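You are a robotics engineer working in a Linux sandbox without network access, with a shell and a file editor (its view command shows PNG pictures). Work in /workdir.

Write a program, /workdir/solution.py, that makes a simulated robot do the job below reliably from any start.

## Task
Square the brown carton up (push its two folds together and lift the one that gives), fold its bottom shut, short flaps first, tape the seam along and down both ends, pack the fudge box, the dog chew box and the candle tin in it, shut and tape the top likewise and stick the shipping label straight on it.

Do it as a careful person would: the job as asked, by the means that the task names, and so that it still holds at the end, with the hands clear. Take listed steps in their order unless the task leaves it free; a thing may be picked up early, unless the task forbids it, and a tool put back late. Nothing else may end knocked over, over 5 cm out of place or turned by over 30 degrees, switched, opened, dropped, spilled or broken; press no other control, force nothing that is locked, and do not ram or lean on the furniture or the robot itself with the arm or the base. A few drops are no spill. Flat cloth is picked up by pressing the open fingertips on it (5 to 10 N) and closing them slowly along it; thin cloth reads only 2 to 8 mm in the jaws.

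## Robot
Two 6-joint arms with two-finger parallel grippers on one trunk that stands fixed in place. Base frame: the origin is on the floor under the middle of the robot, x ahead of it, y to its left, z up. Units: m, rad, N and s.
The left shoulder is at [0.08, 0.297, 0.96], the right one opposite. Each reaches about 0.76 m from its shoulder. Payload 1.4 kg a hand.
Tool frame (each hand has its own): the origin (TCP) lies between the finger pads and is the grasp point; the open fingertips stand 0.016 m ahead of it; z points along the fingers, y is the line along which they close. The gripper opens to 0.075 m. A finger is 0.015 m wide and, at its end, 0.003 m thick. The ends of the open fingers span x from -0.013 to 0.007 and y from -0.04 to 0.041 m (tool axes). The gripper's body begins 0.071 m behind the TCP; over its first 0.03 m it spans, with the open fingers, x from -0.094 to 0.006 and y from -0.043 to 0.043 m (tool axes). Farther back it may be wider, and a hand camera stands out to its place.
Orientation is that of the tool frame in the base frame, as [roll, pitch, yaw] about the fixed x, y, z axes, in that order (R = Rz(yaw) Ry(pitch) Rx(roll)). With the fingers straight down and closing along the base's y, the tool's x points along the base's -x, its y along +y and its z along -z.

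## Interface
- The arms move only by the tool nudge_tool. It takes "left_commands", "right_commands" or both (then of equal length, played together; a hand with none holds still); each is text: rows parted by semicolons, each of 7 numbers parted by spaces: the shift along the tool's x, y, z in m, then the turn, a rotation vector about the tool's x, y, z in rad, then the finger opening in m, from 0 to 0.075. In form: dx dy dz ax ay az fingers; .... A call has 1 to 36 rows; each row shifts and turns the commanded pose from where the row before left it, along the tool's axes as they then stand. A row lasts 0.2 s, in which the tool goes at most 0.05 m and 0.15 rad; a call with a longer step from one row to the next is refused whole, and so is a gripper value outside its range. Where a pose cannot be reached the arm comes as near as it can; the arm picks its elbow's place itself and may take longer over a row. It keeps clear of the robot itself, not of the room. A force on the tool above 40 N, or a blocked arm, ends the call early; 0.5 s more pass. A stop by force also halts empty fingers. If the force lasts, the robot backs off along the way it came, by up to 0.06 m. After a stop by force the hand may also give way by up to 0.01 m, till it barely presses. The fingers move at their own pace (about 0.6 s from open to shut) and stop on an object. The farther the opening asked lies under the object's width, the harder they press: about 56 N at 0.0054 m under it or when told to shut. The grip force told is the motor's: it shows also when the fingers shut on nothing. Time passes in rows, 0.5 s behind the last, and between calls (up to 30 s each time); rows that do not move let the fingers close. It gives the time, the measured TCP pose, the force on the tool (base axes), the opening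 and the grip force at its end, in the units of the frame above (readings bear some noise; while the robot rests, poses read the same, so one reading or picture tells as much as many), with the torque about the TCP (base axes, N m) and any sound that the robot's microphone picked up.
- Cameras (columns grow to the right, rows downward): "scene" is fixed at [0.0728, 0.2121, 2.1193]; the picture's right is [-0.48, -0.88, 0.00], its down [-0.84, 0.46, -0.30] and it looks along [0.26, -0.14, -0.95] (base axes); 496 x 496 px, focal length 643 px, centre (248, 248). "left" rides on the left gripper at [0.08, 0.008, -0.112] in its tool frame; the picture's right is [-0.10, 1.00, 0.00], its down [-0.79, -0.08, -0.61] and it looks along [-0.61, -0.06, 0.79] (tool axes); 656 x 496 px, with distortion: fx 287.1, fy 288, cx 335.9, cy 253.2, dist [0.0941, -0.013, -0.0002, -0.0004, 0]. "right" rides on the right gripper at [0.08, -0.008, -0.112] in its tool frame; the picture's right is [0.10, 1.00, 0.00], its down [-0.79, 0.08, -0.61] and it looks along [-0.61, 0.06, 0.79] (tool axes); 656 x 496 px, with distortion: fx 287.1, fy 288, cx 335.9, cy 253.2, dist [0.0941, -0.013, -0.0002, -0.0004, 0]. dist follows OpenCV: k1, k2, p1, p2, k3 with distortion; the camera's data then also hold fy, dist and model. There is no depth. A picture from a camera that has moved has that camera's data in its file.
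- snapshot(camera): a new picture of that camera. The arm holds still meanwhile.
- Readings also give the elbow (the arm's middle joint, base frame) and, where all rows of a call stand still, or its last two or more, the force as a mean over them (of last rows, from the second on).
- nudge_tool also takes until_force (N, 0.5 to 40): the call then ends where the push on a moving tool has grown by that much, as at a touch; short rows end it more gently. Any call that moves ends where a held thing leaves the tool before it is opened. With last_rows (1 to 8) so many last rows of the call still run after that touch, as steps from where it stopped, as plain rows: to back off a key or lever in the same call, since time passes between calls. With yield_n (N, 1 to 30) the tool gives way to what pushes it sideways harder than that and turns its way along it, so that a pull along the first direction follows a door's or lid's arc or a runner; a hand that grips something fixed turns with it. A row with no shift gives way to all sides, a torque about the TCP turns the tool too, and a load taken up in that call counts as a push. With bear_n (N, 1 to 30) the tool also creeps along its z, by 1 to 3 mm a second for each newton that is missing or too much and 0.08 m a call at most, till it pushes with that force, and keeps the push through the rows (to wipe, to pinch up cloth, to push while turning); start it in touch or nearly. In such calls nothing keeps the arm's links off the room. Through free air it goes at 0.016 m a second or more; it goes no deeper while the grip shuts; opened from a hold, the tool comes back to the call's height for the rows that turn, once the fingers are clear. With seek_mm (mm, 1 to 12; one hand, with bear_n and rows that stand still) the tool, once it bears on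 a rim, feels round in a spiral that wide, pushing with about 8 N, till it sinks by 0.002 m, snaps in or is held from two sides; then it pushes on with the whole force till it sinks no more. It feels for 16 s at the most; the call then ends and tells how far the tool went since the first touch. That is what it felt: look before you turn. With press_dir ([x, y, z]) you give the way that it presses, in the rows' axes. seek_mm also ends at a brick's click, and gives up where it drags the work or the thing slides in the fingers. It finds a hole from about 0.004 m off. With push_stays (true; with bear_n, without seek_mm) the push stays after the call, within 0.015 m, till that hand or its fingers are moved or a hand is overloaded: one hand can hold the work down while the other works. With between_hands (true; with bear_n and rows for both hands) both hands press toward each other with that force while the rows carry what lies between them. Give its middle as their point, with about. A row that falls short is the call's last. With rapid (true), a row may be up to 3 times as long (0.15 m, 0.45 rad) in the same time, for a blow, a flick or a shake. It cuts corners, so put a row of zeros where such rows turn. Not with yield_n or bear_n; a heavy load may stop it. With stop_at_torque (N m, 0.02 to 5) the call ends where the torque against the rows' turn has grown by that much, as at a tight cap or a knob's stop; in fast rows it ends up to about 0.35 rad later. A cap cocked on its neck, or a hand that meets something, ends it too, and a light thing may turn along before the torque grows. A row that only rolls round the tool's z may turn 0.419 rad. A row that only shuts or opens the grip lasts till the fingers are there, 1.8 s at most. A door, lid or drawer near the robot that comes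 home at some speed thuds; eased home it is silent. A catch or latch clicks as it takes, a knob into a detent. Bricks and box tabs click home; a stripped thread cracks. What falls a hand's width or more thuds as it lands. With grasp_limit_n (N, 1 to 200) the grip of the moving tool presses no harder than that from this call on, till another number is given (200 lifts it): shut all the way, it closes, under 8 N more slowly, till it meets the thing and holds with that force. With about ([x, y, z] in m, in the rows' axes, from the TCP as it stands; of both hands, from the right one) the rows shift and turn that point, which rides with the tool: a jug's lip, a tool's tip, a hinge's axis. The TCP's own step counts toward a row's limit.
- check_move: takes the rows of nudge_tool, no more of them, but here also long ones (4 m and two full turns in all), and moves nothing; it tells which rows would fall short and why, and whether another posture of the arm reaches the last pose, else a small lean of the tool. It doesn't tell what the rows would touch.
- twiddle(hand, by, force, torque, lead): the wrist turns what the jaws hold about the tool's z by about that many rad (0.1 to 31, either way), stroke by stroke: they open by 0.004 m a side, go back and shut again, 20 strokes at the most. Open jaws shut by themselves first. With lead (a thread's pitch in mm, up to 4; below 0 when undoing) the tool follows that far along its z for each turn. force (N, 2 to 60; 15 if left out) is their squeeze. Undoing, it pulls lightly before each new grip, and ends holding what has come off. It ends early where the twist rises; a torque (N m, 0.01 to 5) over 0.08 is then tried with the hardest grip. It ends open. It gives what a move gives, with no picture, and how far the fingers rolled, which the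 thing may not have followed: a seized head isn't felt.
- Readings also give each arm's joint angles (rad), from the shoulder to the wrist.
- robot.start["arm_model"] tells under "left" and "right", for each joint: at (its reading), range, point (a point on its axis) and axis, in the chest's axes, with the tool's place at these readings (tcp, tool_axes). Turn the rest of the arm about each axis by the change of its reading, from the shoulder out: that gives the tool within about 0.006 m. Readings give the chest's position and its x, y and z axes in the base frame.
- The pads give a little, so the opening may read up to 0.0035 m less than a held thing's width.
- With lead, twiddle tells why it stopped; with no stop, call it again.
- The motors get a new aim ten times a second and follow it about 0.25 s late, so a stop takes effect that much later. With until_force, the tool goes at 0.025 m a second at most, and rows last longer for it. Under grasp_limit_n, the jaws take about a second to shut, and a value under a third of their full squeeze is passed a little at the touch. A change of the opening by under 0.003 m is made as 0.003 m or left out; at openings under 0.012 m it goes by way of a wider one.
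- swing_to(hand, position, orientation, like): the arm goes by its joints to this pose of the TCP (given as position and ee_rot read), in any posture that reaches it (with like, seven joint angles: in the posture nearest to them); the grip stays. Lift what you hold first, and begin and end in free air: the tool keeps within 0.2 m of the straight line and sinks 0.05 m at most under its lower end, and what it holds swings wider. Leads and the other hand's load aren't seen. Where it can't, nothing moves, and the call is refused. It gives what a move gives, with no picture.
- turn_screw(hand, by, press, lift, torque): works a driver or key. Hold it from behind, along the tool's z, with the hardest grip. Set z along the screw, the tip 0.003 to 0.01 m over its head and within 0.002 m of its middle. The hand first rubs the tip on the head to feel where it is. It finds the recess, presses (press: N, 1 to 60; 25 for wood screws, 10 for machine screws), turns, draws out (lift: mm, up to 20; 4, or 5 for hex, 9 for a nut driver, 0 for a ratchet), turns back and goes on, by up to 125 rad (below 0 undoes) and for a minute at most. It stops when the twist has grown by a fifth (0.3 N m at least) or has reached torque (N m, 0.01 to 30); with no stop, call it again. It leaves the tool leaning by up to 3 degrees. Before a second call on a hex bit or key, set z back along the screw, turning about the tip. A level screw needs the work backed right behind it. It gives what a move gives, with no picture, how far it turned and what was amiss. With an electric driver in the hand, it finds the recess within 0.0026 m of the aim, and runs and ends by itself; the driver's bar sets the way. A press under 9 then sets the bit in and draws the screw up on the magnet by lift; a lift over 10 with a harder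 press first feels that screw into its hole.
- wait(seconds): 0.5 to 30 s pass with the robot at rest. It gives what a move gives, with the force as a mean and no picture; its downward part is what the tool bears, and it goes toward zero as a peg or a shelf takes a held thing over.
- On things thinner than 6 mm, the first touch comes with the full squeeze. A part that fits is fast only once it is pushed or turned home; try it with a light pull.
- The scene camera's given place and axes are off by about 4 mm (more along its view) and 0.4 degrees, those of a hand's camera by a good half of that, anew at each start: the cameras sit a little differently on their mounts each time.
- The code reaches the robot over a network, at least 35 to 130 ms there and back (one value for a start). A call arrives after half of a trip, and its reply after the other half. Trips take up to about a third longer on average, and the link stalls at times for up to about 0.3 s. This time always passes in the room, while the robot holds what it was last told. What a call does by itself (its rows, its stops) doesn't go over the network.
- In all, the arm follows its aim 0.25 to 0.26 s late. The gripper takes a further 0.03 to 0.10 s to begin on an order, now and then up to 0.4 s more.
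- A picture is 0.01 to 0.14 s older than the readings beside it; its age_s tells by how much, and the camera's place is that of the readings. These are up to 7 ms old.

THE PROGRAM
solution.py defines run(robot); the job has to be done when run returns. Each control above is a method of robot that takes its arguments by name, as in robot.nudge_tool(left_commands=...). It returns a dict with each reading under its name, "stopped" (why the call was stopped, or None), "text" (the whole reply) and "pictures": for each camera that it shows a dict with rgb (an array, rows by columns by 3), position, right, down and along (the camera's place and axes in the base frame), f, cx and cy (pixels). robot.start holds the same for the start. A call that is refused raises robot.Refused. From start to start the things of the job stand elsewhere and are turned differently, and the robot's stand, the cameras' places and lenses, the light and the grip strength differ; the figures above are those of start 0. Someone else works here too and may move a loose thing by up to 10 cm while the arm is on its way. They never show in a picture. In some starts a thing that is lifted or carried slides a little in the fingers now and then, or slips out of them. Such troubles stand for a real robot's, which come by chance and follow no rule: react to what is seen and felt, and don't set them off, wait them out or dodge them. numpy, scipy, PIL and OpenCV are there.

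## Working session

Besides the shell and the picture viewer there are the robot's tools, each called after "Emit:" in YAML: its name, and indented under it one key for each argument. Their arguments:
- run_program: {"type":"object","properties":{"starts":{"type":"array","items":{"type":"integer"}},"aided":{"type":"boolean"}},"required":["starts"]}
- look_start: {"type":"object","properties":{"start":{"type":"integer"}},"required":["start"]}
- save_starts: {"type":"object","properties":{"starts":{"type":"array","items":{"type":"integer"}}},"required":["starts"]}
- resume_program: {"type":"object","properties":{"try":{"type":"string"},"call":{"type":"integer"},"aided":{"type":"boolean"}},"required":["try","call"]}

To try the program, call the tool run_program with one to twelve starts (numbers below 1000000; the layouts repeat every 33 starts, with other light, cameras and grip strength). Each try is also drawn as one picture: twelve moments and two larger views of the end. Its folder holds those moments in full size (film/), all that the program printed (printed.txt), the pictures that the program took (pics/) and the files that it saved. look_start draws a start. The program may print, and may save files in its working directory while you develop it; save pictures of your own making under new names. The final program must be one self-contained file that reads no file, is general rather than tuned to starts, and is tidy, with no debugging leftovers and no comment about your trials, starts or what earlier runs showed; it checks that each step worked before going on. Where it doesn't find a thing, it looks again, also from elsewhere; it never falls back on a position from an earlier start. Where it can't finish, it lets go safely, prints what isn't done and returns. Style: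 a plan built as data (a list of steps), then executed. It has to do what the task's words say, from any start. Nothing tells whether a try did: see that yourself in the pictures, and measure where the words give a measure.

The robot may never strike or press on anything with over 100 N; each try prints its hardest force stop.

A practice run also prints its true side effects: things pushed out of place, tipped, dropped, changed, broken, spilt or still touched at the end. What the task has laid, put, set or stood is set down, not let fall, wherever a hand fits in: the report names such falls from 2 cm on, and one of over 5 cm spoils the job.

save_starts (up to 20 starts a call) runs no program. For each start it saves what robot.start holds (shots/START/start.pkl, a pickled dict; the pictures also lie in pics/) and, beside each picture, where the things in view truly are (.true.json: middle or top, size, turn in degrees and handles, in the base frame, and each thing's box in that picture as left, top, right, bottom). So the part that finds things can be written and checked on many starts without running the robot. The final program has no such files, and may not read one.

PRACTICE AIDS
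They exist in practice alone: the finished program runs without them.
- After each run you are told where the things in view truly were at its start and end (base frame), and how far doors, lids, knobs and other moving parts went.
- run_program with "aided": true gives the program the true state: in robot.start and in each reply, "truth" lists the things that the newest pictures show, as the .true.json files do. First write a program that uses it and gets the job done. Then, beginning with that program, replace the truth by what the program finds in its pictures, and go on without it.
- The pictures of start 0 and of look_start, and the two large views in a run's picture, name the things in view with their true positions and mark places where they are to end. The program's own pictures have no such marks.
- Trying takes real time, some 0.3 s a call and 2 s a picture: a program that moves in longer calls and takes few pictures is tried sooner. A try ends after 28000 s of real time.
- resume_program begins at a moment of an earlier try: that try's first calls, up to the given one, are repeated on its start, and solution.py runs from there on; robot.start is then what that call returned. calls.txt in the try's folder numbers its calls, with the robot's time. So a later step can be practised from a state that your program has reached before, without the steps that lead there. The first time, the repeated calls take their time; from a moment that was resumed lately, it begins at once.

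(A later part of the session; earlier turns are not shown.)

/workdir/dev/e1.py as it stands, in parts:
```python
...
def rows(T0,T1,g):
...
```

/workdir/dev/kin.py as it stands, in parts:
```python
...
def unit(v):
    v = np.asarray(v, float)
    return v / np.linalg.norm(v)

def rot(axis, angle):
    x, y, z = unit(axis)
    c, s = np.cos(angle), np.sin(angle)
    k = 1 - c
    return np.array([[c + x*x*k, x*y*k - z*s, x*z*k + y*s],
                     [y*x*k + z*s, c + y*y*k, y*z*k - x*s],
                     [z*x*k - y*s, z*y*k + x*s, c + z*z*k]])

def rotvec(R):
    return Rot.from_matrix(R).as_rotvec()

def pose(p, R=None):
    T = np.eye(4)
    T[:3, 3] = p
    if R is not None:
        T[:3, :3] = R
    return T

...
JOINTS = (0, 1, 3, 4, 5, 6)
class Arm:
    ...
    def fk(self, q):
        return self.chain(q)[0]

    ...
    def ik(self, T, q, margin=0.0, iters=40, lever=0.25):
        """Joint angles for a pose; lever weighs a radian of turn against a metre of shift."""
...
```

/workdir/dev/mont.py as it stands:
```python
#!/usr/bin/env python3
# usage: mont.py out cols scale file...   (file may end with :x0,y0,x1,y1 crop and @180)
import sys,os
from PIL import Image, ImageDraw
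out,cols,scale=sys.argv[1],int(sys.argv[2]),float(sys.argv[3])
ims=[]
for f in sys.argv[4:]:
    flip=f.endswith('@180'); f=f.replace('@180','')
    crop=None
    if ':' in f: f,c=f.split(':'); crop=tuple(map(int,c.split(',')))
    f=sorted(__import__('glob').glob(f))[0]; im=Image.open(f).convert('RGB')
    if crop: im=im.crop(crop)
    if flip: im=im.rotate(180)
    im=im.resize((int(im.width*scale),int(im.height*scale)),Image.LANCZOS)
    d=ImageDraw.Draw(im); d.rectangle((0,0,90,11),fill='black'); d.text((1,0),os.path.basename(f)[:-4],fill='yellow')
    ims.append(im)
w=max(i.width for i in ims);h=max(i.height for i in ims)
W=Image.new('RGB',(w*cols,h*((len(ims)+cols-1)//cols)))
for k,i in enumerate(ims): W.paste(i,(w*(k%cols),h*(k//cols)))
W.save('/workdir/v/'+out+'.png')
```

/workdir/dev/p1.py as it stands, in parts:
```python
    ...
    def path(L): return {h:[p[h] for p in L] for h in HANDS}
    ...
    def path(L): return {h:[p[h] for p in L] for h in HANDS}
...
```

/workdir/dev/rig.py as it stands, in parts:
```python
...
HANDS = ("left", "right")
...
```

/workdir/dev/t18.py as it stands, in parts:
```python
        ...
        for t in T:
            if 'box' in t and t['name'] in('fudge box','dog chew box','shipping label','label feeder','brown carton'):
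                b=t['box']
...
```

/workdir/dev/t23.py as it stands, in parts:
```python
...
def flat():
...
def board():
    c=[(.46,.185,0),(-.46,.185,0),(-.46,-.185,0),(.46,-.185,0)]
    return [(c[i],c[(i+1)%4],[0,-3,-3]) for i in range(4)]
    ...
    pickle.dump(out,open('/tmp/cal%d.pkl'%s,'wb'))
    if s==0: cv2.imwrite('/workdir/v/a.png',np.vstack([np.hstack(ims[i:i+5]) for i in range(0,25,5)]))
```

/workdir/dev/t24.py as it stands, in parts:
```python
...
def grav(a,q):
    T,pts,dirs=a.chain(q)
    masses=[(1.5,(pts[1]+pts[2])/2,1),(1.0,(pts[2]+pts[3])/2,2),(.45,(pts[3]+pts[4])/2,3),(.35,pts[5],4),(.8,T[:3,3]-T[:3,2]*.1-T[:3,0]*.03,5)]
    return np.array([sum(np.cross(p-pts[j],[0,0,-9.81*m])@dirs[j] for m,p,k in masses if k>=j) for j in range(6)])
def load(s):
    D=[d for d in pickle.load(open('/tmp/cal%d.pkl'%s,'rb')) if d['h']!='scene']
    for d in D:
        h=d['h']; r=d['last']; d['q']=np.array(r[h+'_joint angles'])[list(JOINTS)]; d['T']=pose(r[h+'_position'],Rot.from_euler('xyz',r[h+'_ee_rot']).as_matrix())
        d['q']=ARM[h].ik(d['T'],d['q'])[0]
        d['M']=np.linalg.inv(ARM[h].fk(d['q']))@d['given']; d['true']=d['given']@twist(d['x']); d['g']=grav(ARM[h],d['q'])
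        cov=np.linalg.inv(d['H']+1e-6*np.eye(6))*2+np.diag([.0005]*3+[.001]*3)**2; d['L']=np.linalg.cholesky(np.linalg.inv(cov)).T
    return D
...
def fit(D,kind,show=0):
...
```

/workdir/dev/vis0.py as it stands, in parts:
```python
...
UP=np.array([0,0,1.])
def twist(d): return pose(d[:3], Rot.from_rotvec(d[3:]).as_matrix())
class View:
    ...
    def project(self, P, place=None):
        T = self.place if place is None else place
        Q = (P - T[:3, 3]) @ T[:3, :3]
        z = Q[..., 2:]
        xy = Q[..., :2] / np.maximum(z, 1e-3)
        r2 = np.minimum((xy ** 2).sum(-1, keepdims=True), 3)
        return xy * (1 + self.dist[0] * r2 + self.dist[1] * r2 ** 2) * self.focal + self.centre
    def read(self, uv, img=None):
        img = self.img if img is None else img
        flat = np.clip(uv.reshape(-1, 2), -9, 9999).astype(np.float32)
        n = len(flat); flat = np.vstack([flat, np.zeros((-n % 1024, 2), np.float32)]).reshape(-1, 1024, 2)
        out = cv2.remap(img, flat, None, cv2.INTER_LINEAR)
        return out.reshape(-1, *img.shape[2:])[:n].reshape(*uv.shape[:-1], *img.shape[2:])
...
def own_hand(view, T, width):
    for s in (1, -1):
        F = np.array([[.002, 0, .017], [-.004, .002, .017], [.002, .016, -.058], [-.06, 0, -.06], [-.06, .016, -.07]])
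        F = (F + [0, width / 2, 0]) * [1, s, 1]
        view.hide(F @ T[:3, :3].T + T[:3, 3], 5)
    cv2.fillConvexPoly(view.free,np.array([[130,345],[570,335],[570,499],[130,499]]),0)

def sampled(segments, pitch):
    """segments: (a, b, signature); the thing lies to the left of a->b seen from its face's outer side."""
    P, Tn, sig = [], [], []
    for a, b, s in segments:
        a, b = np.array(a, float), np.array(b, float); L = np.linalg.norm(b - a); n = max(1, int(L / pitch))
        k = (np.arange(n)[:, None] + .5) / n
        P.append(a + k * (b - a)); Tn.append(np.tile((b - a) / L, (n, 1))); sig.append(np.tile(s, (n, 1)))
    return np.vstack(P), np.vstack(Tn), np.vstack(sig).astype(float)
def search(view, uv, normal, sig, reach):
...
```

```bash
cd /workdir/dev; cat > t25.py <<'E'
from t23 import *
from scipy.optimize import least_squares
from scipy.sparse import lil_matrix
np.set_printoptions(precision=1,suppress=True,linewidth=170)
# gather matches
OBS=[]; VIEWS=[]
segs=flat(); nb=len(segs); segs=segs+board()
for s in (0,3,7,11):
    fs=sorted(glob.glob('/workdir/runs/080_start%d/*_c.pkl'%s)); D=[pickle.load(open(f,'rb')) for f in fs]; TR={}; cal=pickle.load(open('/tmp/cal%d.pkl'%s,'rb'))
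    for d in D: TR.update({t['name']:t for t in d['truth']})
    t=TR['brown carton']; R=rot(UP,np.radians(t['yaw'])); C=pose(np.r_[t['centre'][:2],B]-R[:,0]*.12,R)
    t=TR['grey packing board']; Bd=pose(np.r_[t['centre'][:2],B],rot(UP,np.radians(t['yaw'])))
    for f,d,c in zip(fs,D,cal):
        h=c['h']
        if h=='scene': continue
        r=d['last']; v=View(d['pic']); T=pose(r[h+'_position'],Rot.from_euler('xyz',r[h+'_ee_rot']).as_matrix()); own_hand(v,T,r[h+'_width'])
        v.place=v.given@twist(c['x']); rows=[]
        for k,sg in enumerate(segs):
            F=C if k<nb else Bd
            P0,T0,sig=sampled([sg],.008); out=np.cross(T0[0],UP); P=P0@F[:3,:3].T+F[:3,3]; Tn=T0@F[:3,:3].T
            el=(unit(v.place[:3,3]-P.mean(0))@(F[:3,:3]@out))
            if el>.1:
                if k<nb: continue
                P0=P0-UP*.008; P=P-UP*.008
            uv=v.project(P); t=v.project(P+Tn*1e-3)-uv; t/=np.linalg.norm(t,axis=1)[:,None]+1e-9; n=np.c_[-t[:,1],t[:,0]]
            dd,w,seen=search(v,uv,n,sig,3 if k<nb else 8)
            for i in np.where(w>.6)[0]: rows.append([k,*P0[i],*out,*(uv[i]+n[i]*dd[i]),*n[i]])
        VIEWS.append(dict(s=s,v=v,rows=np.array(rows),C=C,Bd=Bd,c=c)); v.img=v.rgb=v.free=None
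pickle.dump((VIEWS,nb,len(segs)),open('/tmp/views.pkl','wb'))
E
python3 t25.py
cat > t26.py <<'E'
from vis0 import *
import pickle
np.set_printoptions(precision=1,suppress=True,linewidth=170)
V,nb,ns=pickle.load(open('/tmp/views.pkl','rb')); SS=[0,3,7,11]
def res(w,x,off,dz,bd):
    r=w['rows']; k=r[:,0].astype(int); P=r[:,1:4]+r[:,4:7]*off[k,None]+UP*dz[k,None]; F=w['Bd']@twist(np.r_[bd[:2],0,0,0,bd[2]]); C=w['C']
    P=np.where((k<nb)[:,None],P@C[:3,:3].T+C[:3,3],P@F[:3,:3].T+F[:3,3])
    return ((w['v'].project(P,w['v'].place@twist(x))-r[:,7:9])*r[:,9:11]).sum(1)
g=np.zeros(2*ns+12); X=np.zeros((len(V),6)); sg=np.r_[[.002]*ns,[.002]*nb,[1e-4]*4,[.002,.002,.01]*4]
def R(i,x,g): j=2*ns+3*SS.index(V[i]['s']); return res(V[i],x,g[:ns],g[ns:2*ns],g[j:j+3])
for it in range(7):
    A=np.diag(1/sg**2); b=-g/sg**2; keep=[]; tot=[]
    for i in range(len(V)):
        r=R(i,X[i],g); W=1/(1+(r/(3 if it<2 else .7))**2)**2; tot.append(abs(r))
        Jx=np.stack([(R(i,X[i]+e,g)-r)/1e-6 for e in np.eye(6)*1e-6],1); Jg=np.stack([(R(i,X[i],g+e)-r)/1e-6 for e in np.eye(len(g))*1e-6],1)
        H=Jx.T@(Jx*W[:,None])+np.eye(6)*1e3; Hg=Jx.T@(Jg*W[:,None]); bx=-Jx.T@(W*r); Hi=np.linalg.inv(H)
        A+=Jg.T@(Jg*W[:,None])-Hg.T@Hi@Hg; b+=-Jg.T@(W*r)-Hg.T@Hi@bx; keep.append((Hi,Hg,bx,H))
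    dg=np.linalg.solve(A,b); g+=dg
    for i,(Hi,Hg,bx,H) in enumerate(keep): X[i]+=Hi@(bx-Hg@dg)
    print(it,'median |r| %.2f'%np.median(np.concatenate(tot)))
print('off',g[:ns]*1000); print('dz',g[ns:2*ns]*1000); print(g[2*ns:]*1000)
for s in SS:
    out=[]
    for i,w in enumerate(V):
        if w['s']==s:
            c=dict(w['c']); D=np.linalg.inv(c['given'])@w['v'].place@twist(X[i]); c['x']=np.r_[D[:3,3],rotvec(D[:3,:3])]; c['H']=keep[i][3]; out.append(c)
    pickle.dump(out,open('/tmp/cal%d.pkl'%(s+100),'wb'))
E
python3 t26.py; python3 - <<'E'
import sys; sys.path.insert(0,'/workdir/dev')
from t24 import *
for s in (100,103,107,111):
    D=load(s); print('start',s)
    for kind in ('o','ogbB'): fit(D,kind,kind in('o',))
E
```

```text
0 median |r| 0.31
1 median |r| 0.11
2 median |r| 0.10
3 median |r| 0.10
4 median |r| 0.09
5 median |r| 0.09
6 median |r| 0.09
off [ 2.1  1.5 -1.2 -0.5  0.3  0.4  3.7  0.7 -1.3 -0.7  0.3  0.2  0.6  0.4  0.9 -0.3  0.2 -1.4]
dz [-1.4 -1.2 -0.7 -1.4  0.4 -0.7 -5.9 -1.4 -0.4 -0.6  0.3  0.1 -1.3 -1.8  0.   0.  -0.  -0. ]
[-0.1  0.8 -1.1  0.3 -0.4 -1.  -0.  -0.  -1.3 -0.1  0.1 -0.6]
start 100
o cost 386 tcp rms 1.6 max 3.6 rot 0.23
    [ 0.8  0.6 -0.1  2.3  2.6  1.9] [-1.6 -1.8 -3.8] [ 0.1 -0.1 -0. ]
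    [-1.1  0.3 -0.1  4.2 -1.2  1. ] [-0.7 -4.3 -0.5] [ 0.1 -0.1 -0. ]
ogbB cost 106 tcp rms 0.9 max 2.0 rot 0.13
start 103
o cost 360 tcp rms 1.7 max 2.8 rot 0.28
    [ 1.2  0.2 -0.3 -3.4  0.7 -0.7] [-0.5  1.7 -3.9] [-0.   0.2  0.2]
    [-0.6 -0.5  0.3 -1.   0.3 -5. ] [ 2.9 -0.7  9.2] [ 0.1 -0.3 -0.4]
ogbB cost 117 tcp rms 0.9 max 1.9 rot 0.13
start 107
o cost 301 tcp rms 1.8 max 3.9 rot 0.26
    [ 0.4  0.2  0.1  0.4  0.6 -1.9] [-4.4 -1.2 -2.6] [-0.  -0.1  0.1]
    [-1.2  0.  -0.   1.8 -2.1 -2.4] [-0.3  0.4  2.9] [ 0.2 -0.2 -0.2]
ogbB cost 78 tcp rms 0.9 max 2.0 rot 0.13
start 111
o cost 203 tcp rms 1.4 max 2.6 rot 0.21
    [ 1.   0.5 -0.5  0.4  2.8  1.4] [-1.6 -0.1  4.4] [-0.   0.   0.1]
    [-0.4 -0.1 -0.3  0.6 -0.5 -1.9] [1.8 0.9 0.2] [ 0.1  0.  -0.1]
ogbB cost 102 tcp rms 1.0 max 2.4 rot 0.14
```

```bash
cd /workdir/dev; python3 - <<'E'
import sys; sys.path.insert(0,'/workdir/dev')
from t24 import *
for s in (100,103,107):
    D=load(s); print('start',s)
    for kind in ('oB','og','ob','os','oh'): 
        x,E=fit(D,kind,kind in('',))
        if kind=='oB': print('   ',np.degrees(x[:6]),x[12:15]*1000,np.degrees(x[15:18]),'\n   ',np.degrees(x[18:24]),x[30:33]*1000,np.degrees(x[33:36]))
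E
```

```text
start 100
oB cost 123 tcp rms 0.9 max 2.1 rot 0.15
    [0.2 0.7 0.1 2.4 2.1 2.7] [ 8.5 -2.6 -3.2] [ 0.5 -0.8 -0.2] 
    [ 0.  -0.   0.4  4.  -1.4  1.5] [17.4 -7.5 -2. ] [-0.3 -0.1  0.3]
og cost 381 tcp rms 1.6 max 3.5 rot 0.23
ob cost 371 tcp rms 1.6 max 3.5 rot 0.23
os cost 354 tcp rms 1.6 max 3.3 rot 0.22
oh cost 344 tcp rms 1.6 max 3.1 rot 0.22
start 103
oB cost 123 tcp rms 0.9 max 2.0 rot 0.14
    [ 0.3  0.4 -0.2 -3.7  0.1 -1.2] [-12.6   1.1  -0.5] [ 0.3 -0.5  0.2] 
    [-0.3 -0.1  0.6 -1.2  0.3 -5.2] [-4.6  5.7 -1. ] [-0.1 -0.5 -0.1]
og cost 355 tcp rms 1.7 max 2.8 rot 0.28
ob cost 345 tcp rms 1.7 max 2.7 rot 0.27
os cost 326 tcp rms 1.7 max 2.9 rot 0.27
oh cost 301 tcp rms 1.7 max 3.0 rot 0.27
start 107
oB cost 95 tcp rms 0.9 max 2.0 rot 0.14
    [ 0.2  0.6  0.4  0.   0.2 -1.6] [ 2.5  0.2 -1.4] [ 0.4 -0.8 -0.1] 
    [-0.7  0.7  0.3  1.3 -2.3 -1.9] [ 6.  -2.4 -0.6] [-0.3 -0.8  0.1]
og cost 287 tcp rms 1.7 max 3.8 rot 0.25
ob cost 250 tcp rms 1.7 max 3.9 rot 0.26
os cost 225 tcp rms 1.7 max 3.7 rot 0.23
oh cost 214 tcp rms 1.6 max 3.6 rot 0.23
```

```bash
cd /workdir/dev; cat > t27.py <<'E'
import json,glob,numpy as np
ALL={}
for s in range(33):
    T={}
    for f in glob.glob('/workdir/shots/%d/pics/*.true.json'%s):
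        d=json.load(open(f)); d=d if isinstance(d,list) else d.get('things',d.get('truth'))
        for t in d: T[t['name']]=t
    ALL[s]=T
if __name__=='__main__':
  for s,T in ALL.items():
    def f(n):
        t=T.get(n); return '%4d %4d %4d|'%(t['centre'][0]*1000,t['centre'][1]*1000,t.get('yaw',0)) if t else '       ?      |'
    print('%2d'%s,*[f(n) for n in ('grey packing board','brown carton','fudge box','dog chew box','candle tin','red tape gun','shipping label')])
E
python3 t27.py
```

```text
 0  500  -64  -89|  474   21  -89|  330  222   82|  449  203 -130|  331 -306   73|        ?      |  591  287  -89|
 1  500   10  -90|  479  146  -94|  360  340  -86|  469  383  104|  335 -227 -177|        ?      |  595  360  -90|
 2  450  -40  -90|  529   56  -87|  315  282   65|  447  334   -2|  390 -287    3|        ?      |  545  310  -90|
 3  403  -75  -89|  376    9  -89|  256  251  -85|  384  221   47|  275 -343  -89|        ?      |  490  277  -89|
 4        ?      |  426   51  -89|  325  339  -99|  422  280  111|  320 -300  -89|  445 -409   11|  542  318  -89|
 5  404  -28  -89|  377   56  -89|  257  299  -85|  371  252  134|  274 -296  -89|        ?      |  492  323  -89|
 6  493 -130  -90|  469  -45  -90|  333  142  103|  471  183  -15|  356 -394  -90|        ?      |  590  219  -90|
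 7  550  -40  -90|  525   45  -90|  410  290  -86|  496  324   79|  395 -283   96|        ?      |  645  310  -90|
 8  447 -142  -90|  396  -39  -78|  289  183 -113|  428  235   55|  312 -407  -90|        ?      |  541  208  -90|
 9  499   30  -89|  473  115  -89|  345  295   89|  443  304  -97|  368 -237  -89|        ?      |  589  382  -89|
10  550  -40  -90|  525   45  -90|  410  290  -86|  523  312    0|  415 -305  -90|        ?      |  645  310  -90|
11  450  -90  -90|  425   -5  -90|  310  240  -86|  418  236 -146|  315 -355  -90|        ?      |  545  260  -90|
12  550 -168  -89|  524  -83  -89|  391  120  -80|  523  186   40|  419 -435  -89|        ?      |  640  183  -89|
13  495  -16  -91|  470   69  -91|  358  315  -87|  482  276  -87|  357 -280  -91|        ?      |  593  333  -91|
14  450 -140  -90|  425  -55  -90|  307  233 -120|  426  133 -128|  391 -380  -90|        ?      |  545  210  -90|
15  548 -145  -90|  523  -60  -90|  409  185  -86|  504  185  -92|  412 -410  -90|        ?      |  644  205  -90|
16        ?      |  371   33  -89|  303  320   98|  398  189    0|  265 -319  -89|  390 -428   11|  488  299  -89|
17  450  -90  -90|  433  -21  -86|  301  209   69|  407  167   93|  315 -355  -90|        ?      |  545  260  -90|
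18        ?      |  427   84  -89|  276  284  -90|  371  293 -166|  322 -268  -89|  447 -377   11|  543  351  -89|
19  550  -40  -90|  529   81  -85|  399  281  129|  541  323 -124|  533 -270   77|        ?      |  645  310  -90|
20  450 -140  -90|  425  -55  -90|  279  237  -89|  433  219  -70|  315 -405  -90|        ?      |  545  210  -90|
21  500 -190  -90|  475 -105  -90|  351   77  150|  490  164   31|  333 -428   86|  489 -566   10|  595  160  -90|
22  506 -148  -89|  479  -63  -89|  351  204 -103|  490  152 -177|  376 -416  -89|        ?      |  593  204  -89|
23  500   10  -90|  475   95  -90|  360  340  -86|  488  359 -172|  364 -226   -4|        ?      |  595  360  -90|
24  453  -41  -89|  526   42  -95|  302  251 -171|  433  309 -156|  285    7   33|        ?      |  543  311  -89|
25  450 -140  -90|  425  -55  -90|  286  138  -90|  444  221 -129|  315 -405  -90|        ?      |  545  210  -90|
26  447  -94  -89|  470   -2  -91|  313  286   90|  408  218   75|  316 -361  -89|  442 -470   11|  537  257  -89|
27  453 -172  -89|  427  -87  -89|  309  157  -85|  411  106   87|  320 -438  -89|        ?      |  544  179  -89|
28        ?      |  475   45  -90|  338  305   64|  468  263 -138|  365 -305  -90|  489 -416   10|  595  310  -90|
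29  456  -24  -89|  428   60  -89|  295  210    3|  402  304  -91|  327 -293  -89|        ?      |  541  328  -89|
30  457   -3  -89|  430   81  -89|  309  324  -85|  433  260   90|  328 -271  -89|        ?      |  544  349  -89|
31  449 -168  -89|  387 -117   -3|  278  158   84|  410  121 -179|  316 -434  -89|        ?      |  541  183  -89|
32  546  -41  -90|  521   44  -90|  392  317  -87|  535  284  -64|  412 -306  -90|        ?      |  640  309  -90|
```

```bash
cd /workdir/dev; cat > t28.py <<'E'
from t27 import *
import cv2
ims=[]
for s in (1,2,3,6,8,9,12,14,16,17,19,21,24,26,29,31):
    T=ALL[s]; im=np.full((300,420,3),255,np.uint8)
    px=lambda p:(int((.52-p[1])*350),int((.9-p[0])*350))
    def rect(c,size,yaw,col,off=0):
        a=np.radians(yaw); u=np.array([np.cos(a),np.sin(a)]); w=np.array([-u[1],u[0]]); c=np.array(c[:2])+u*off
        cv2.polylines(im,[np.array([px(c+u*i*size[0]/2+w*j*size[1]/2) for i,j in ((1,1),(1,-1),(-1,-1),(-1,1))])],True,col,1,cv2.LINE_AA)
    for n,col in (('grey packing board',(99,99,99)),('fudge box',(180,80,255)),('dog chew box',(0,190,220)),('label feeder',(90,0,0)),('shipping label',(0,0,0))):
        if n in T: rect(T[n]['centre'],T[n]['size'],T[n]['yaw'],col)
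    t=T['brown carton']; rect(t['centre'],(.41,.272),t['yaw'],(40,90,160),.085)
    cv2.circle(im,px(T['candle tin']['centre']),10,(150,150,0),1)
    if 'grey packing board' in T: rect(np.array(T['grey packing board']['centre'][:2])+[-.011,-.376],(.3,.1),10,(0,0,255))
    for y in (.3,-.3): cv2.circle(im,px((.06,y)),3,(0,0,0),-1); cv2.circle(im,px((.06,y)),int(.48*350),(200,255,200),1)
    cv2.putText(im,str(s),(3,18),0,.6,(0,0,0),2); cv2.rectangle(im,(0,0),(419,299),(0,0,0)); ims.append(im)
cv2.imwrite('/workdir/v/a.png',np.vstack([np.hstack(ims[i:i+4]) for i in range(0,16,4)]))
E
rm -f ../v/a.png; python3 t28.py
```

```text
(no output)
```

View /workdir/v/a.png

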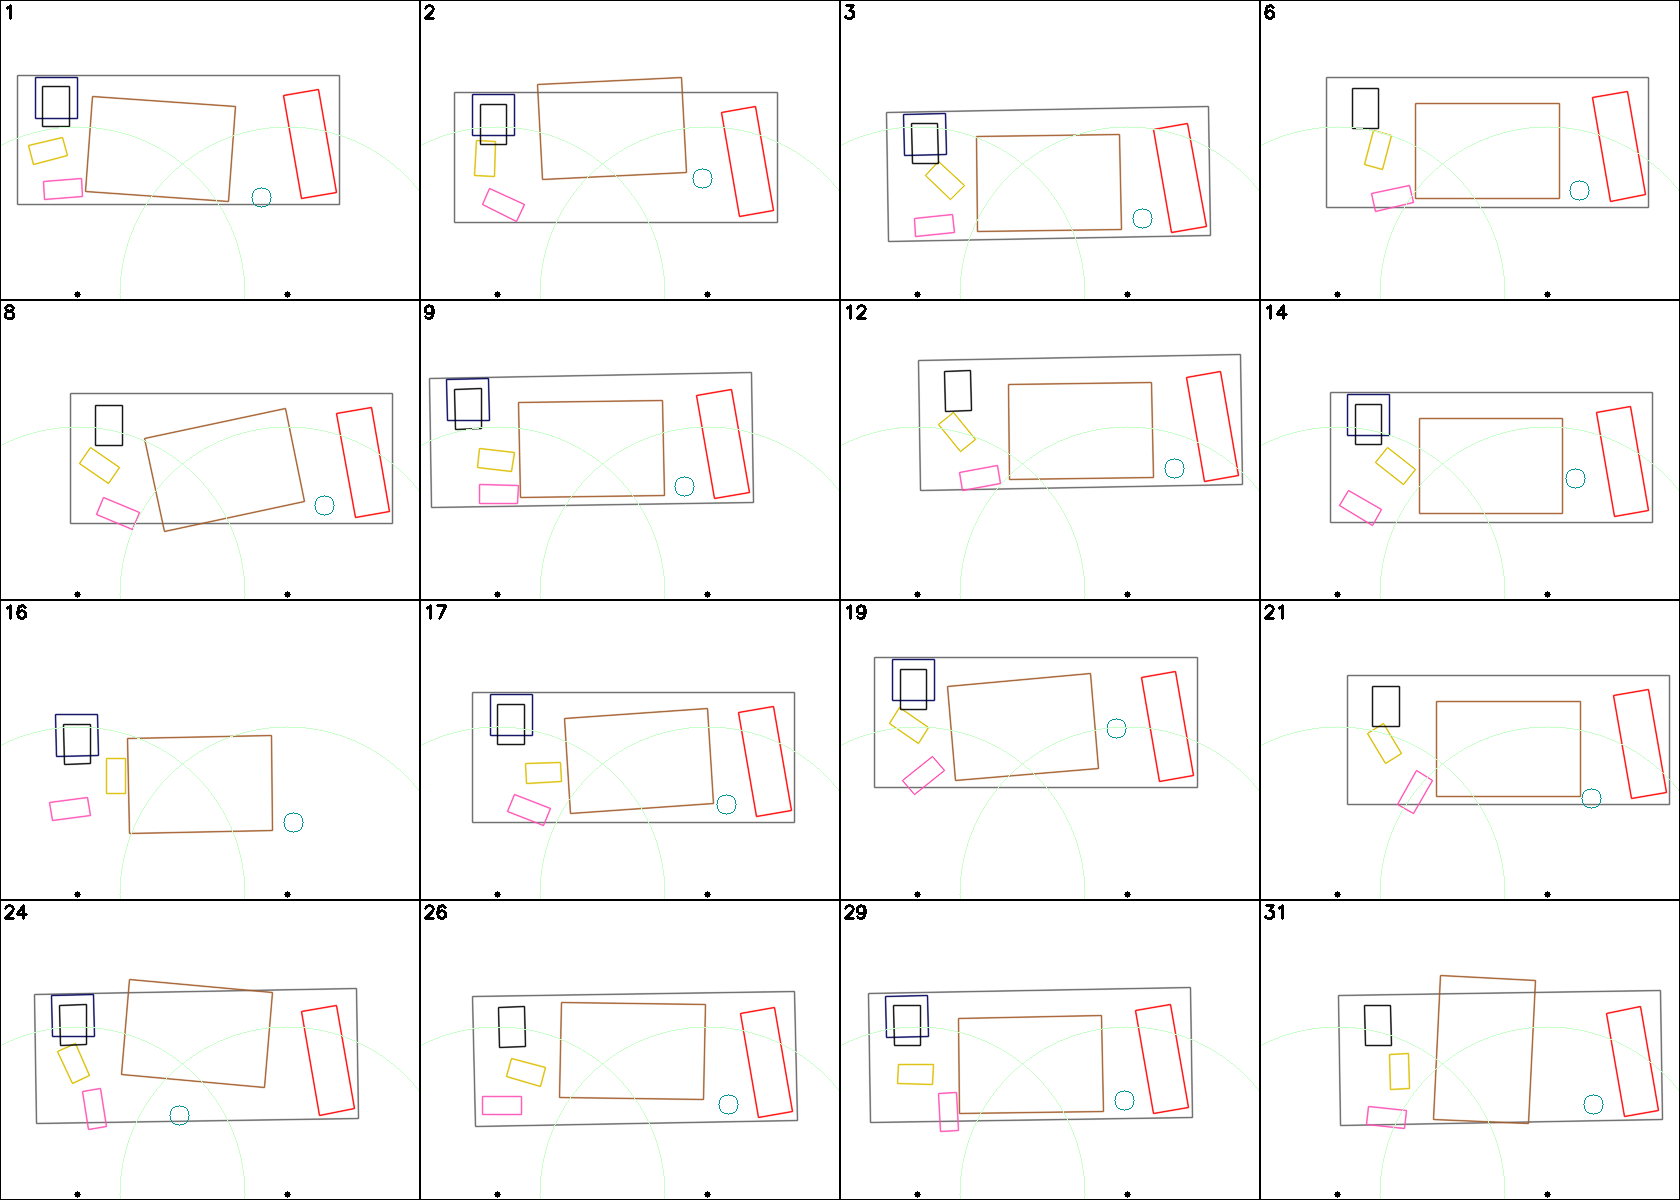

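```bash
cd /workdir/dev; cat > t29.py <<'E'
from vis0 import *
from t27 import ALL
import pickle
np.set_printoptions(precision=2,suppress=True,linewidth=190)
rows=[]
for s in range(36):
    T=ALL[s%33]; st=pickle.load(open('/workdir/shots/%d/start.pkl'%s,'rb')); v=View(st['pictures']['scene'])
    if 'grey packing board' not in T: continue
    def col(n,box,z,pick):
        t=T[n]; R=rot(UP,np.radians(t['yaw'])); gx,gy=np.meshgrid(np.linspace(*box[:2],25),np.linspace(*box[2:],25)); P=np.stack([gx,gy,gx*0],-1).reshape(-1,3)@R.T+[*t['centre'][:2],z]
        c=v.read(v.project(P)); m=pick(c); return np.median(c[m],0) if m.sum()>60 else np.full(3,np.nan)
    sat=lambda c:np.hypot(c[:,1],c[:,2])
    g=col('grey packing board',(-.44,.44,.12,.17),.748,lambda c:(sat(c)<.25)&(c[:,0]>np.median(c[:,0])-.1))
    f=lambda c:np.hypot(c[:,1]-g[1],c[:,2]-g[2])>.2
    r=[g]+[c-g for c in (col('brown carton',(-.1,.27,-.1,.1),.76,f),col('grey packing board',(.25,.45,.2,.23),.74,f),col('fudge box',(-.04,.04,-.02,.02),.784,f),col('dog chew box',(-.04,.04,-.02,.02),.788,f),col('candle tin',(-.015,.015,-.015,.015),.788,f),col('shipping label',(-.03,.03,-.05,.05),.823,lambda c:c[:,0]>np.percentile(c[:,0],60)))]
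    rows.append(r)
rows=np.array(rows)
for k,n in enumerate('grey carton table pink yellow teal white'.split()): print(n,np.nanmin(rows[:,k],0),np.nanmedian(rows[:,k],0),np.nanmax(rows[:,k],0))
E
python3 t29.py; cd ..; rm -f v/a.png; python3 dev/mont.py a 4 0.8 shots/{1,5,8,12,13,17,22,25,28,29,31,34}/pics/000_scene.png
```

```text
grey [ 5.06 -0.05  0.01] [5.15 0.   0.05] [5.28 0.07 0.15]
carton [-0.42  0.18  0.29] [-0.33  0.19  0.29] [-0.22  0.2   0.3 ]
table [-0.26  0.13  0.27] [-0.17  0.14  0.28] [-0.1   0.15  0.29]
pink [-0.57  0.34 -0.15] [-0.39  0.42 -0.12] [-0.18  0.44 -0.09]
yellow [-0.37  0.13  0.63] [-0.22  0.15  0.87] [-0.16  0.16  0.92]
teal [-0.67 -0.51  0.01] [-0.48 -0.4   0.02] [-0.35 -0.33  0.04]
white [-0.4  -0.01 -0.06] [ 0.36  0.   -0.02] [ 0.41  0.05 -0.01]
```

View /workdir/v/a.png

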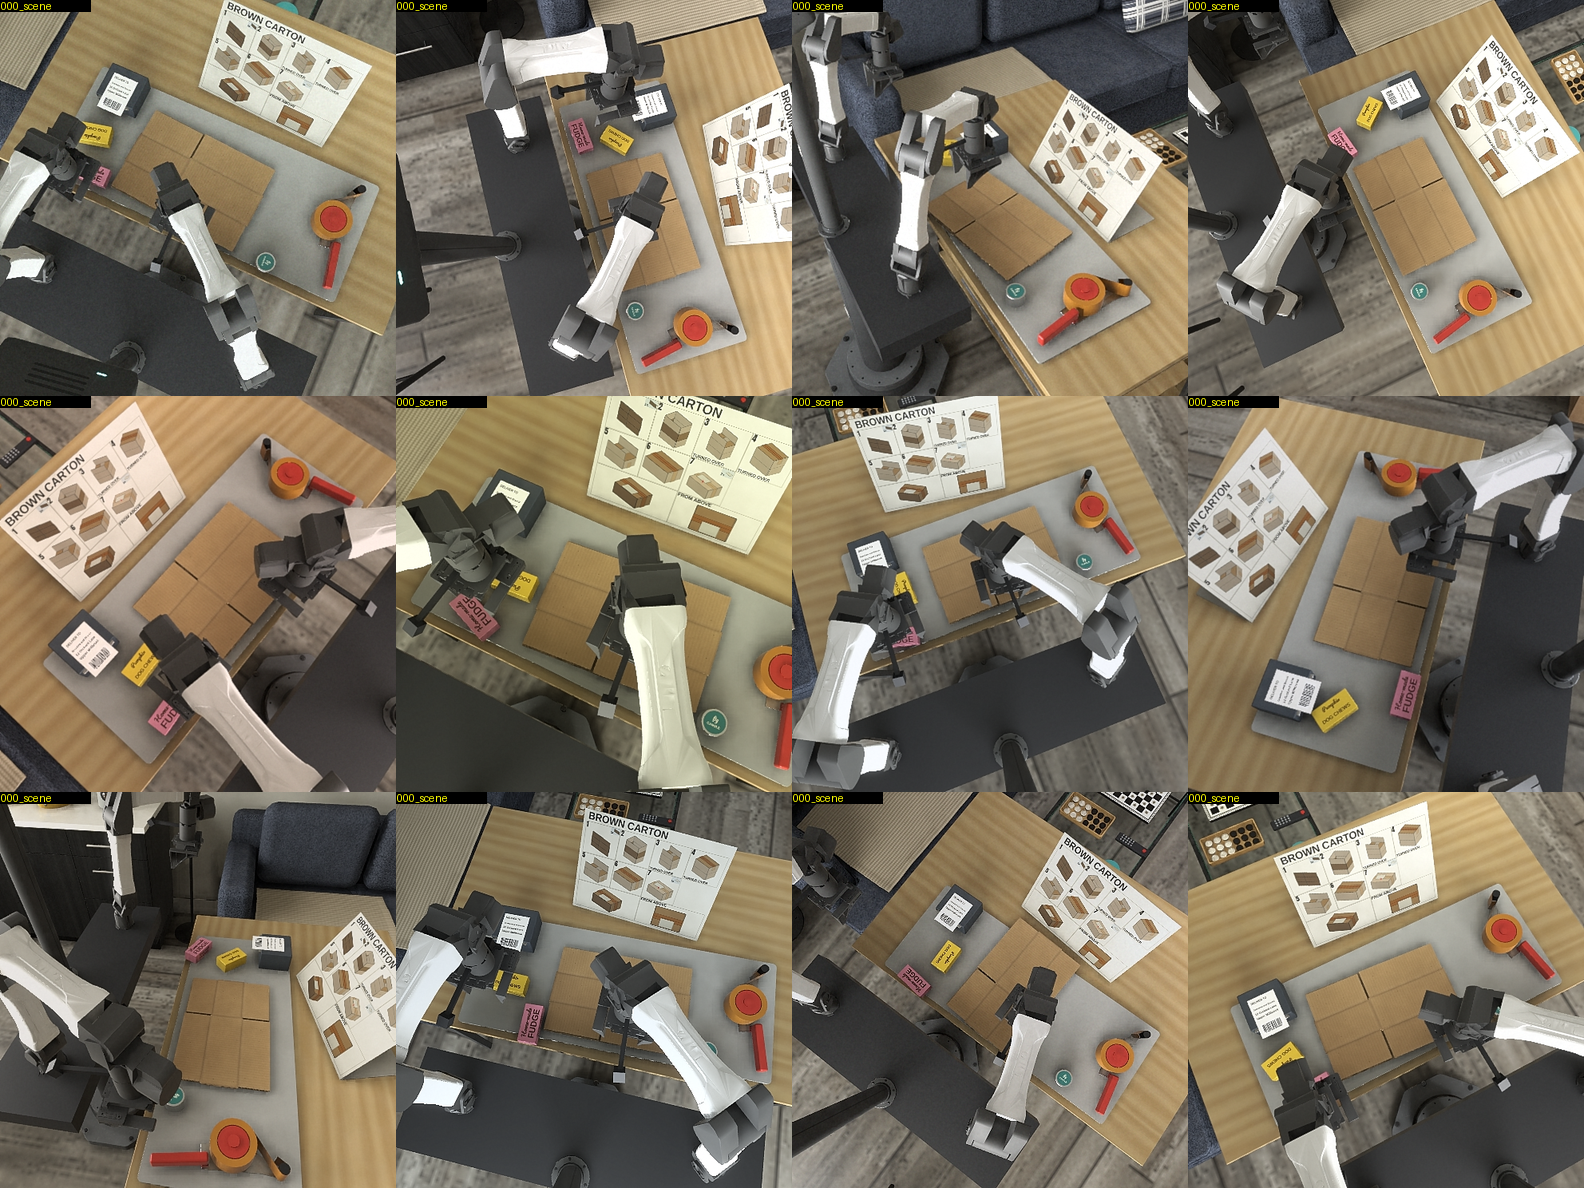

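```bash
cd /workdir/dev; python3 - <<'E'
from t27 import ALL
for s in (3,5,7,11,31,16): print(s,[ (n,t) for n,t in ALL[s].items() if 'carton' not in n and n not in('fudge box','dog chew box','candle tin','shipping label')])
E
cat geo.py | head -60
```

```text
3 [('grey packing board', {'name': 'grey packing board', 'centre': [0.403, -0.075, 0.744], 'size': [0.92, 0.37, 0.008], 'yaw': -89.0, 'tilt': 0, 'foot_top_z': [0.74, 0.748], 'box': [-18, -18, 592, 319]}), ('label feeder', {'name': 'label feeder', 'centre': [0.516, 0.277, 0.785], 'size': [0.12, 0.118, 0.075], 'yaw': -89.0, 'tilt': 0, 'foot_top_z': [0.748, 0.823], 'box': [391, 221, 496, 315]})]
5 [('grey packing board', {'name': 'grey packing board', 'centre': [0.404, -0.028, 0.744], 'size': [0.92, 0.37, 0.008], 'yaw': -89.0, 'tilt': 0, 'foot_top_z': [0.74, 0.748], 'box': [-16, 9, 492, 308]}), ('label feeder', {'name': 'label feeder', 'centre': [0.518, 0.324, 0.785], 'size': [0.12, 0.118, 0.075], 'yaw': -89.0, 'tilt': 0, 'foot_top_z': [0.748, 0.823], 'box': [343, 238, 422, 322]})]
7 [('grey packing board', {'name': 'grey packing board', 'centre': [0.55, -0.04, 0.744], 'size': [0.92, 0.37, 0.008], 'yaw': -90.0, 'tilt': 0, 'foot_top_z': [0.74, 0.748], 'box': [-9, 124, 526, 386]}), ('label feeder', {'name': 'label feeder', 'centre': [0.671, 0.31, 0.785], 'size': [0.12, 0.118, 0.075], 'yaw': -90.0, 'tilt': 0, 'foot_top_z': [0.748, 0.823], 'box': [377, 303, 429, 353]})]
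11 [('label feeder', {'name': 'label feeder', 'centre': [0.571, 0.26, 0.785], 'size': [0.12, 0.118, 0.075], 'yaw': -90.0, 'tilt': 0, 'foot_top_z': [0.748, 0.823], 'box': [332, 251, 425, 345]}), ('grey packing board', {'name': 'grey packing board', 'centre': [0.45, -0.09, 0.744], 'size': [0.92, 0.37, 0.008], 'yaw': -90.0, 'tilt': 0, 'foot_top_z': [0.74, 0.748], 'box': [-17, -6, 501, 343]})]
31 [('grey packing board', {'name': 'grey packing board', 'centre': [0.449, -0.168, 0.744], 'size': [0.92, 0.37, 0.008], 'yaw': -89.0, 'tilt': 0, 'foot_top_z': [0.74, 0.748], 'box': [-10, 102, 287, 361]})]
16 [('red tape gun', {'name': 'red tape gun', 'centre': [0.39, -0.428, 0.777], 'size': [0.307, 0.125, 0.058], 'yaw': 11.0, 'tilt': 0, 'foot_top_z': [0.748, 0.806], 'handles': [[0.301, -0.463, 0.777]], 'box': [-8, 248, 29, 342]}), ('label feeder', {'name': 'label feeder', 'centre': [0.514, 0.299, 0.785], 'size': [0.12, 0.118, 0.075], 'yaw': -89.0, 'tilt': 0, 'foot_top_z': [0.748, 0.823], 'box': [388, 226, 487, 317]})]
"""Offline geometry: hand/arm/carton as convex pieces, clearance and drawing."""
import sys; sys.path.insert(0, '/workdir/dev')
from rig import *
import pickle, cv2, itertools
from scipy.spatial import ConvexHull
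np.set_printoptions(precision=3, suppress=True, linewidth=170)
D2R = np.pi / 180; UP = np.array([0, 0, 1.]); BOARD = 0.748
S0 = pickle.load(open('/workdir/shots/0/start.pkl', 'rb'))
ARM = {h: Arm(S0, h) for h in HANDS}
def tip(p, R, ahead=0.016): return pose(np.asarray(p, float) - R[:, 2] * ahead, R)
def boxv(x, y, z): return np.array(list(itertools.product(x, y, z)), float)
def tf(T, P): return np.asarray(P) @ T[:3, :3].T + T[:3, 3]
def cyl(a, b, r, n=8):
    a, b = np.array(a, float), np.array(b, float); d = unit(b - a); e = unit(np.cross(d, [0.3, 0.5, 0.81])); f = np.cross(d, e)
    ring = np.array([r * (np.cos(t) * e + np.sin(t) * f) for t in np.arange(n) * 2 * np.pi / n])
    return np.r_[a + ring, b + ring]
def hand_parts(T, w):
    P = {}
    for s, n in ((1, 'f+'), (-1, 'f-')):
        P[n] = np.r_[boxv((-.008, .007), (s * w / 2, s * (w / 2 + .003)), (.016,)), boxv((-.066, .007), (s * w / 2, s * (w / 2 + .026)), (-.068,))]
    P['body'] = boxv((-.094, .006), (-.043, .043), (-.101, -.071))
    P['motor'] = cyl((-.044, 0, -.1), (-.044, 0, -.2), .032)
    P['cam'] = np.r_[boxv((.068, .096), (-.018, .018), (-.128, -.1))]
    P['stalk'] = boxv((-.02, .07), (-.006, .006), (-.128, -.116))
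    return {k: tf(T, v) for k, v in P.items()}
def arm_parts(h, q, w):
    T, p, d = ARM[h].chain(q)
    P = hand_parts(T, w)
    P['j6'] = cyl(p[4] - d[4] * .02, p[4] + d[4] * .02, .035) if False else cyl(p[4] - (p[4] - p[5] - d[5] * ((p[4] - p[5]) @ d[5])) * 0.1, p[4] + unit(p[4] - p[5] - d[5] * ((p[4] - p[5]) @ d[5])) * .045, .033)
    P['j5'] = cyl(p[3] - d[3] * .035, p[3] + d[3] * .035, .04)
    P['fore'] = cyl(p[2], p[3], .042)
    P['upper'] = cyl(p[1], p[2], .042)
    return P
LEN, WID, HGT, FLAP = .24, .17, .101, .085
def carton_parts(T, W=90, flaps={}):
    """Frame: x along the long walls, y front->back, z bottom->top, origin mid."""
    c, s = np.cos(W * D2R), np.sin(W * D2R); e = np.array([c, s, 0]) * WID / 2; x = np.array([LEN / 2, 0, 0])
    K = [-x - e, x - e, x + e, -x + e]; P = {}
    for n, a, b in zip('frbl', K, K[1:] + K[:1]):
        d = unit(b - a); inn = np.cross(UP, d)
        P[n + 'W'] = np.array([p + UP * z + inn * t for p in (a, b) for z in (-HGT / 2, HGT / 2) for t in (-.002, .002)])
        for end, sg in (('b', -1), ('t', 1)):
            an = flaps.get(n + end, 0) * D2R; v = UP * sg * np.cos(an) + inn * np.sin(an); nn = np.cross(d, v)
            P[n + end] = np.array([p + UP * sg * HGT / 2 + v * l + nn * t for p in (a + d * .003, b - d * .003) for l in (0, FLAP) for t in (-.002, .002)])
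    return {k: tf(T, v) for k, v in P.items()}
def dist(A, B):
    """Distance of convex hulls (0 if they meet), by Frank-Wolfe steps."""
    v = A.mean(0) - B.mean(0); lo = -1
    for i in range(60):
        n = np.linalg.norm(v)
        if n < 2e-4: return 0.
        s = A[np.argmin(A @ v)] - B[np.argmax(B @ v)]
        lo = max(lo, s @ v / n)
        if n - lo < 5e-4 or lo > .06: break
        d = s - v; v = v + d * np.clip(-(v @ d) / (d @ d), 0, 1)
    return max(lo, 0.)
def near(PA, PB, lim=.01, skip=()):
    out = []
    for a, A in PA.items():
        for b, B in PB.items():
```

```bash
cd /workdir/dev; cat > t30.py <<'E'
from t24 import *
np.set_printoptions(precision=2,suppress=True,linewidth=170)
for s in (0,3,7,11):
    D=pickle.load(open('/workdir/runs/080_start%d/data.pkl'%s,'rb'))
    for h in HANDS:
        E=[];G=[];P=[]; prev=None; K=[]
        for d in D:
            r=d['last']; q=np.array(r[h+'_joint angles'])[list(JOINTS)]; T=pose(r[h+'_position'],Rot.from_euler('xyz',r[h+'_ee_rot']).as_matrix())
            K.append(np.linalg.norm(ARM[h].fk(q)[:3,3]-T[:3,3]))
            if prev is not None and np.allclose(prev,d['cmd'][h]): continue
            prev=d['cmd'][h]; q=ARM[h].ik(T,q)[0]; qc=ARM[h].ik(d['cmd'][h],q)[0]; E.append(q-qc); G.append(grav(ARM[h],q)); P.append(T[:3,3]-d['cmd'][h][:3,3])
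        E=np.array(E); P=np.array(P)*1000
        print(s,h[0],'fk %.1f'%(max(K)*1000),'mean',np.degrees(E.mean(0)),'sd',np.degrees(E.std(0)),'pos',P.mean(0).round(),P.std(0).round())
E
python3 t30.py; ls ../runs/076_start11 ../runs/079_start11 ../runs/078_start11 | grep png | tr '\n' ' '; for r in 011 012 013 046 047 054 056 058 060 063; do echo; echo $r: $(ls ../runs/${r}_*/ | grep pkl | tr '\n' ' '); done
```

```text
0 l fk 1.0 mean [ 0.04  0.06 -0.24  0.18 -0.02  0.03] sd [0.22 0.4  0.69 0.42 0.39 0.26] pos [ 0. -0.  0.] [1. 2. 3.]
0 r fk 1.0 mean [ 0.05  0.1  -0.36  0.07 -0.02 -0.06] sd [0.3  0.42 0.49 0.36 0.33 0.43] pos [2. 1. 1.] [1. 1. 3.]
3 l fk 0.7 mean [ 0.07 -0.25  0.01  0.1  -0.05 -0.12] sd [0.27 0.44 0.6  0.38 0.36 0.37] pos [-0. -0.  1.] [1. 2. 2.]
3 r fk 0.8 mean [-0.07 -0.16 -0.23  0.11  0.07  0.09] sd [0.3  0.27 0.35 0.37 0.28 0.39] pos [ 1. -0.  2.] [2. 1. 1.]
7 l fk 1.0 mean [ 0.01 -0.12 -0.37  0.36  0.01 -0.02] sd [0.17 0.49 0.55 0.47 0.23 0.18] pos [ 0. -0.  2.] [1. 1. 3.]
7 r fk 0.9 mean [ 0.06 -0.04 -0.18  0.13  0.02  0.02] sd [0.22 0.45 0.43 0.3  0.32 0.25] pos [1. 0. 1.] [1. 1. 3.]
11 l fk 0.9 mean [ 0.08 -0.15 -0.02 -0.02 -0.02 -0.02] sd [0.23 0.42 0.62 0.31 0.2  0.33] pos [-0. -1.  1.] [1. 1. 2.]
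11 r fk 0.9 mean [ 0.02 -0.2  -0.21  0.12  0.03  0.05] sd [0.17 0.43 0.48 0.37 0.23 0.27] pos [0. 0. 2.] [2. 1. 2.]
01s_a.png 02l_end.png 03s_end.png 04s_look.png film.png 01l_pre.png 02l_in.png 03l_shut.png 04l_up.png 05l_up.png 06l_up.png film.png 01s_a.png 02r_above.png 03r_touch.png 04r_down.png 05l_open.png 06l_out.png 07r_off.png film.png 
011: 01s_p45.pkl 02s_p95.pkl 03s_p125.pkl 04l_back.pkl 05s_end.pkl ck.pkl

012:

013: 01r_look.pkl 02r_down.pkl 03l_up.pkl 04s_up.pkl 05r_up.pkl ck.pkl

046: 01s_look.pkl 02s_up.pkl ck.pkl

047: 01s_a.pkl 02s_press.pkl 03s_up.pkl 04s_edge.pkl 05s_top.pkl 06r_top.pkl ck.pkl

054: 01s_a.pkl 02s_look.pkl 03s_a.pkl 04s_top.pkl 05s_down.pkl 06s_off.pkl 07l_end.pkl 08s_end.pkl ck.pkl data.pkl

056: 01s_a.pkl 02s_up.pkl 03s_half.pkl 04s_over.pkl 05s_low.pkl 06s_off.pkl ck.pkl data.pkl

058: 01s_a.pkl 02s_up.pkl 03s_half.pkl 04s_over.pkl 05s_low.pkl 06s_off.pkl ck.pkl data.pkl

060: 01l_hover.pkl 02l_hover.pkl 03s_a.pkl 04l_down.pkl 05l_hover.pkl 06s_a.pkl 07l_down.pkl 08r_hover.pkl 09s_a.pkl 10r_down.pkl 11r_packed.pkl 12s_a.pkl ck.pkl data.pkl

063: 01s_a.pkl 02s_a.pkl 03s_look.pkl 04s_a.pkl 05s_top.pkl 06l_end.pkl 07s_end.pkl ck.pkl data.pkl
```

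```bash
cd /workdir; rm -f v/a.png; python3 dev/mont.py a 3 0.82 runs/013_*/01r_look.png runs/013_*/03l_up.png runs/013_*/05r_up.png runs/076_start11/02l_end.png runs/078_start11/01l_pre.png runs/078_start11/06l_up.png runs/079_start11/07r_off.png runs/060_start11/11r_packed.png runs/060_start11/01l_hover.png
```

```text
(no output)
```

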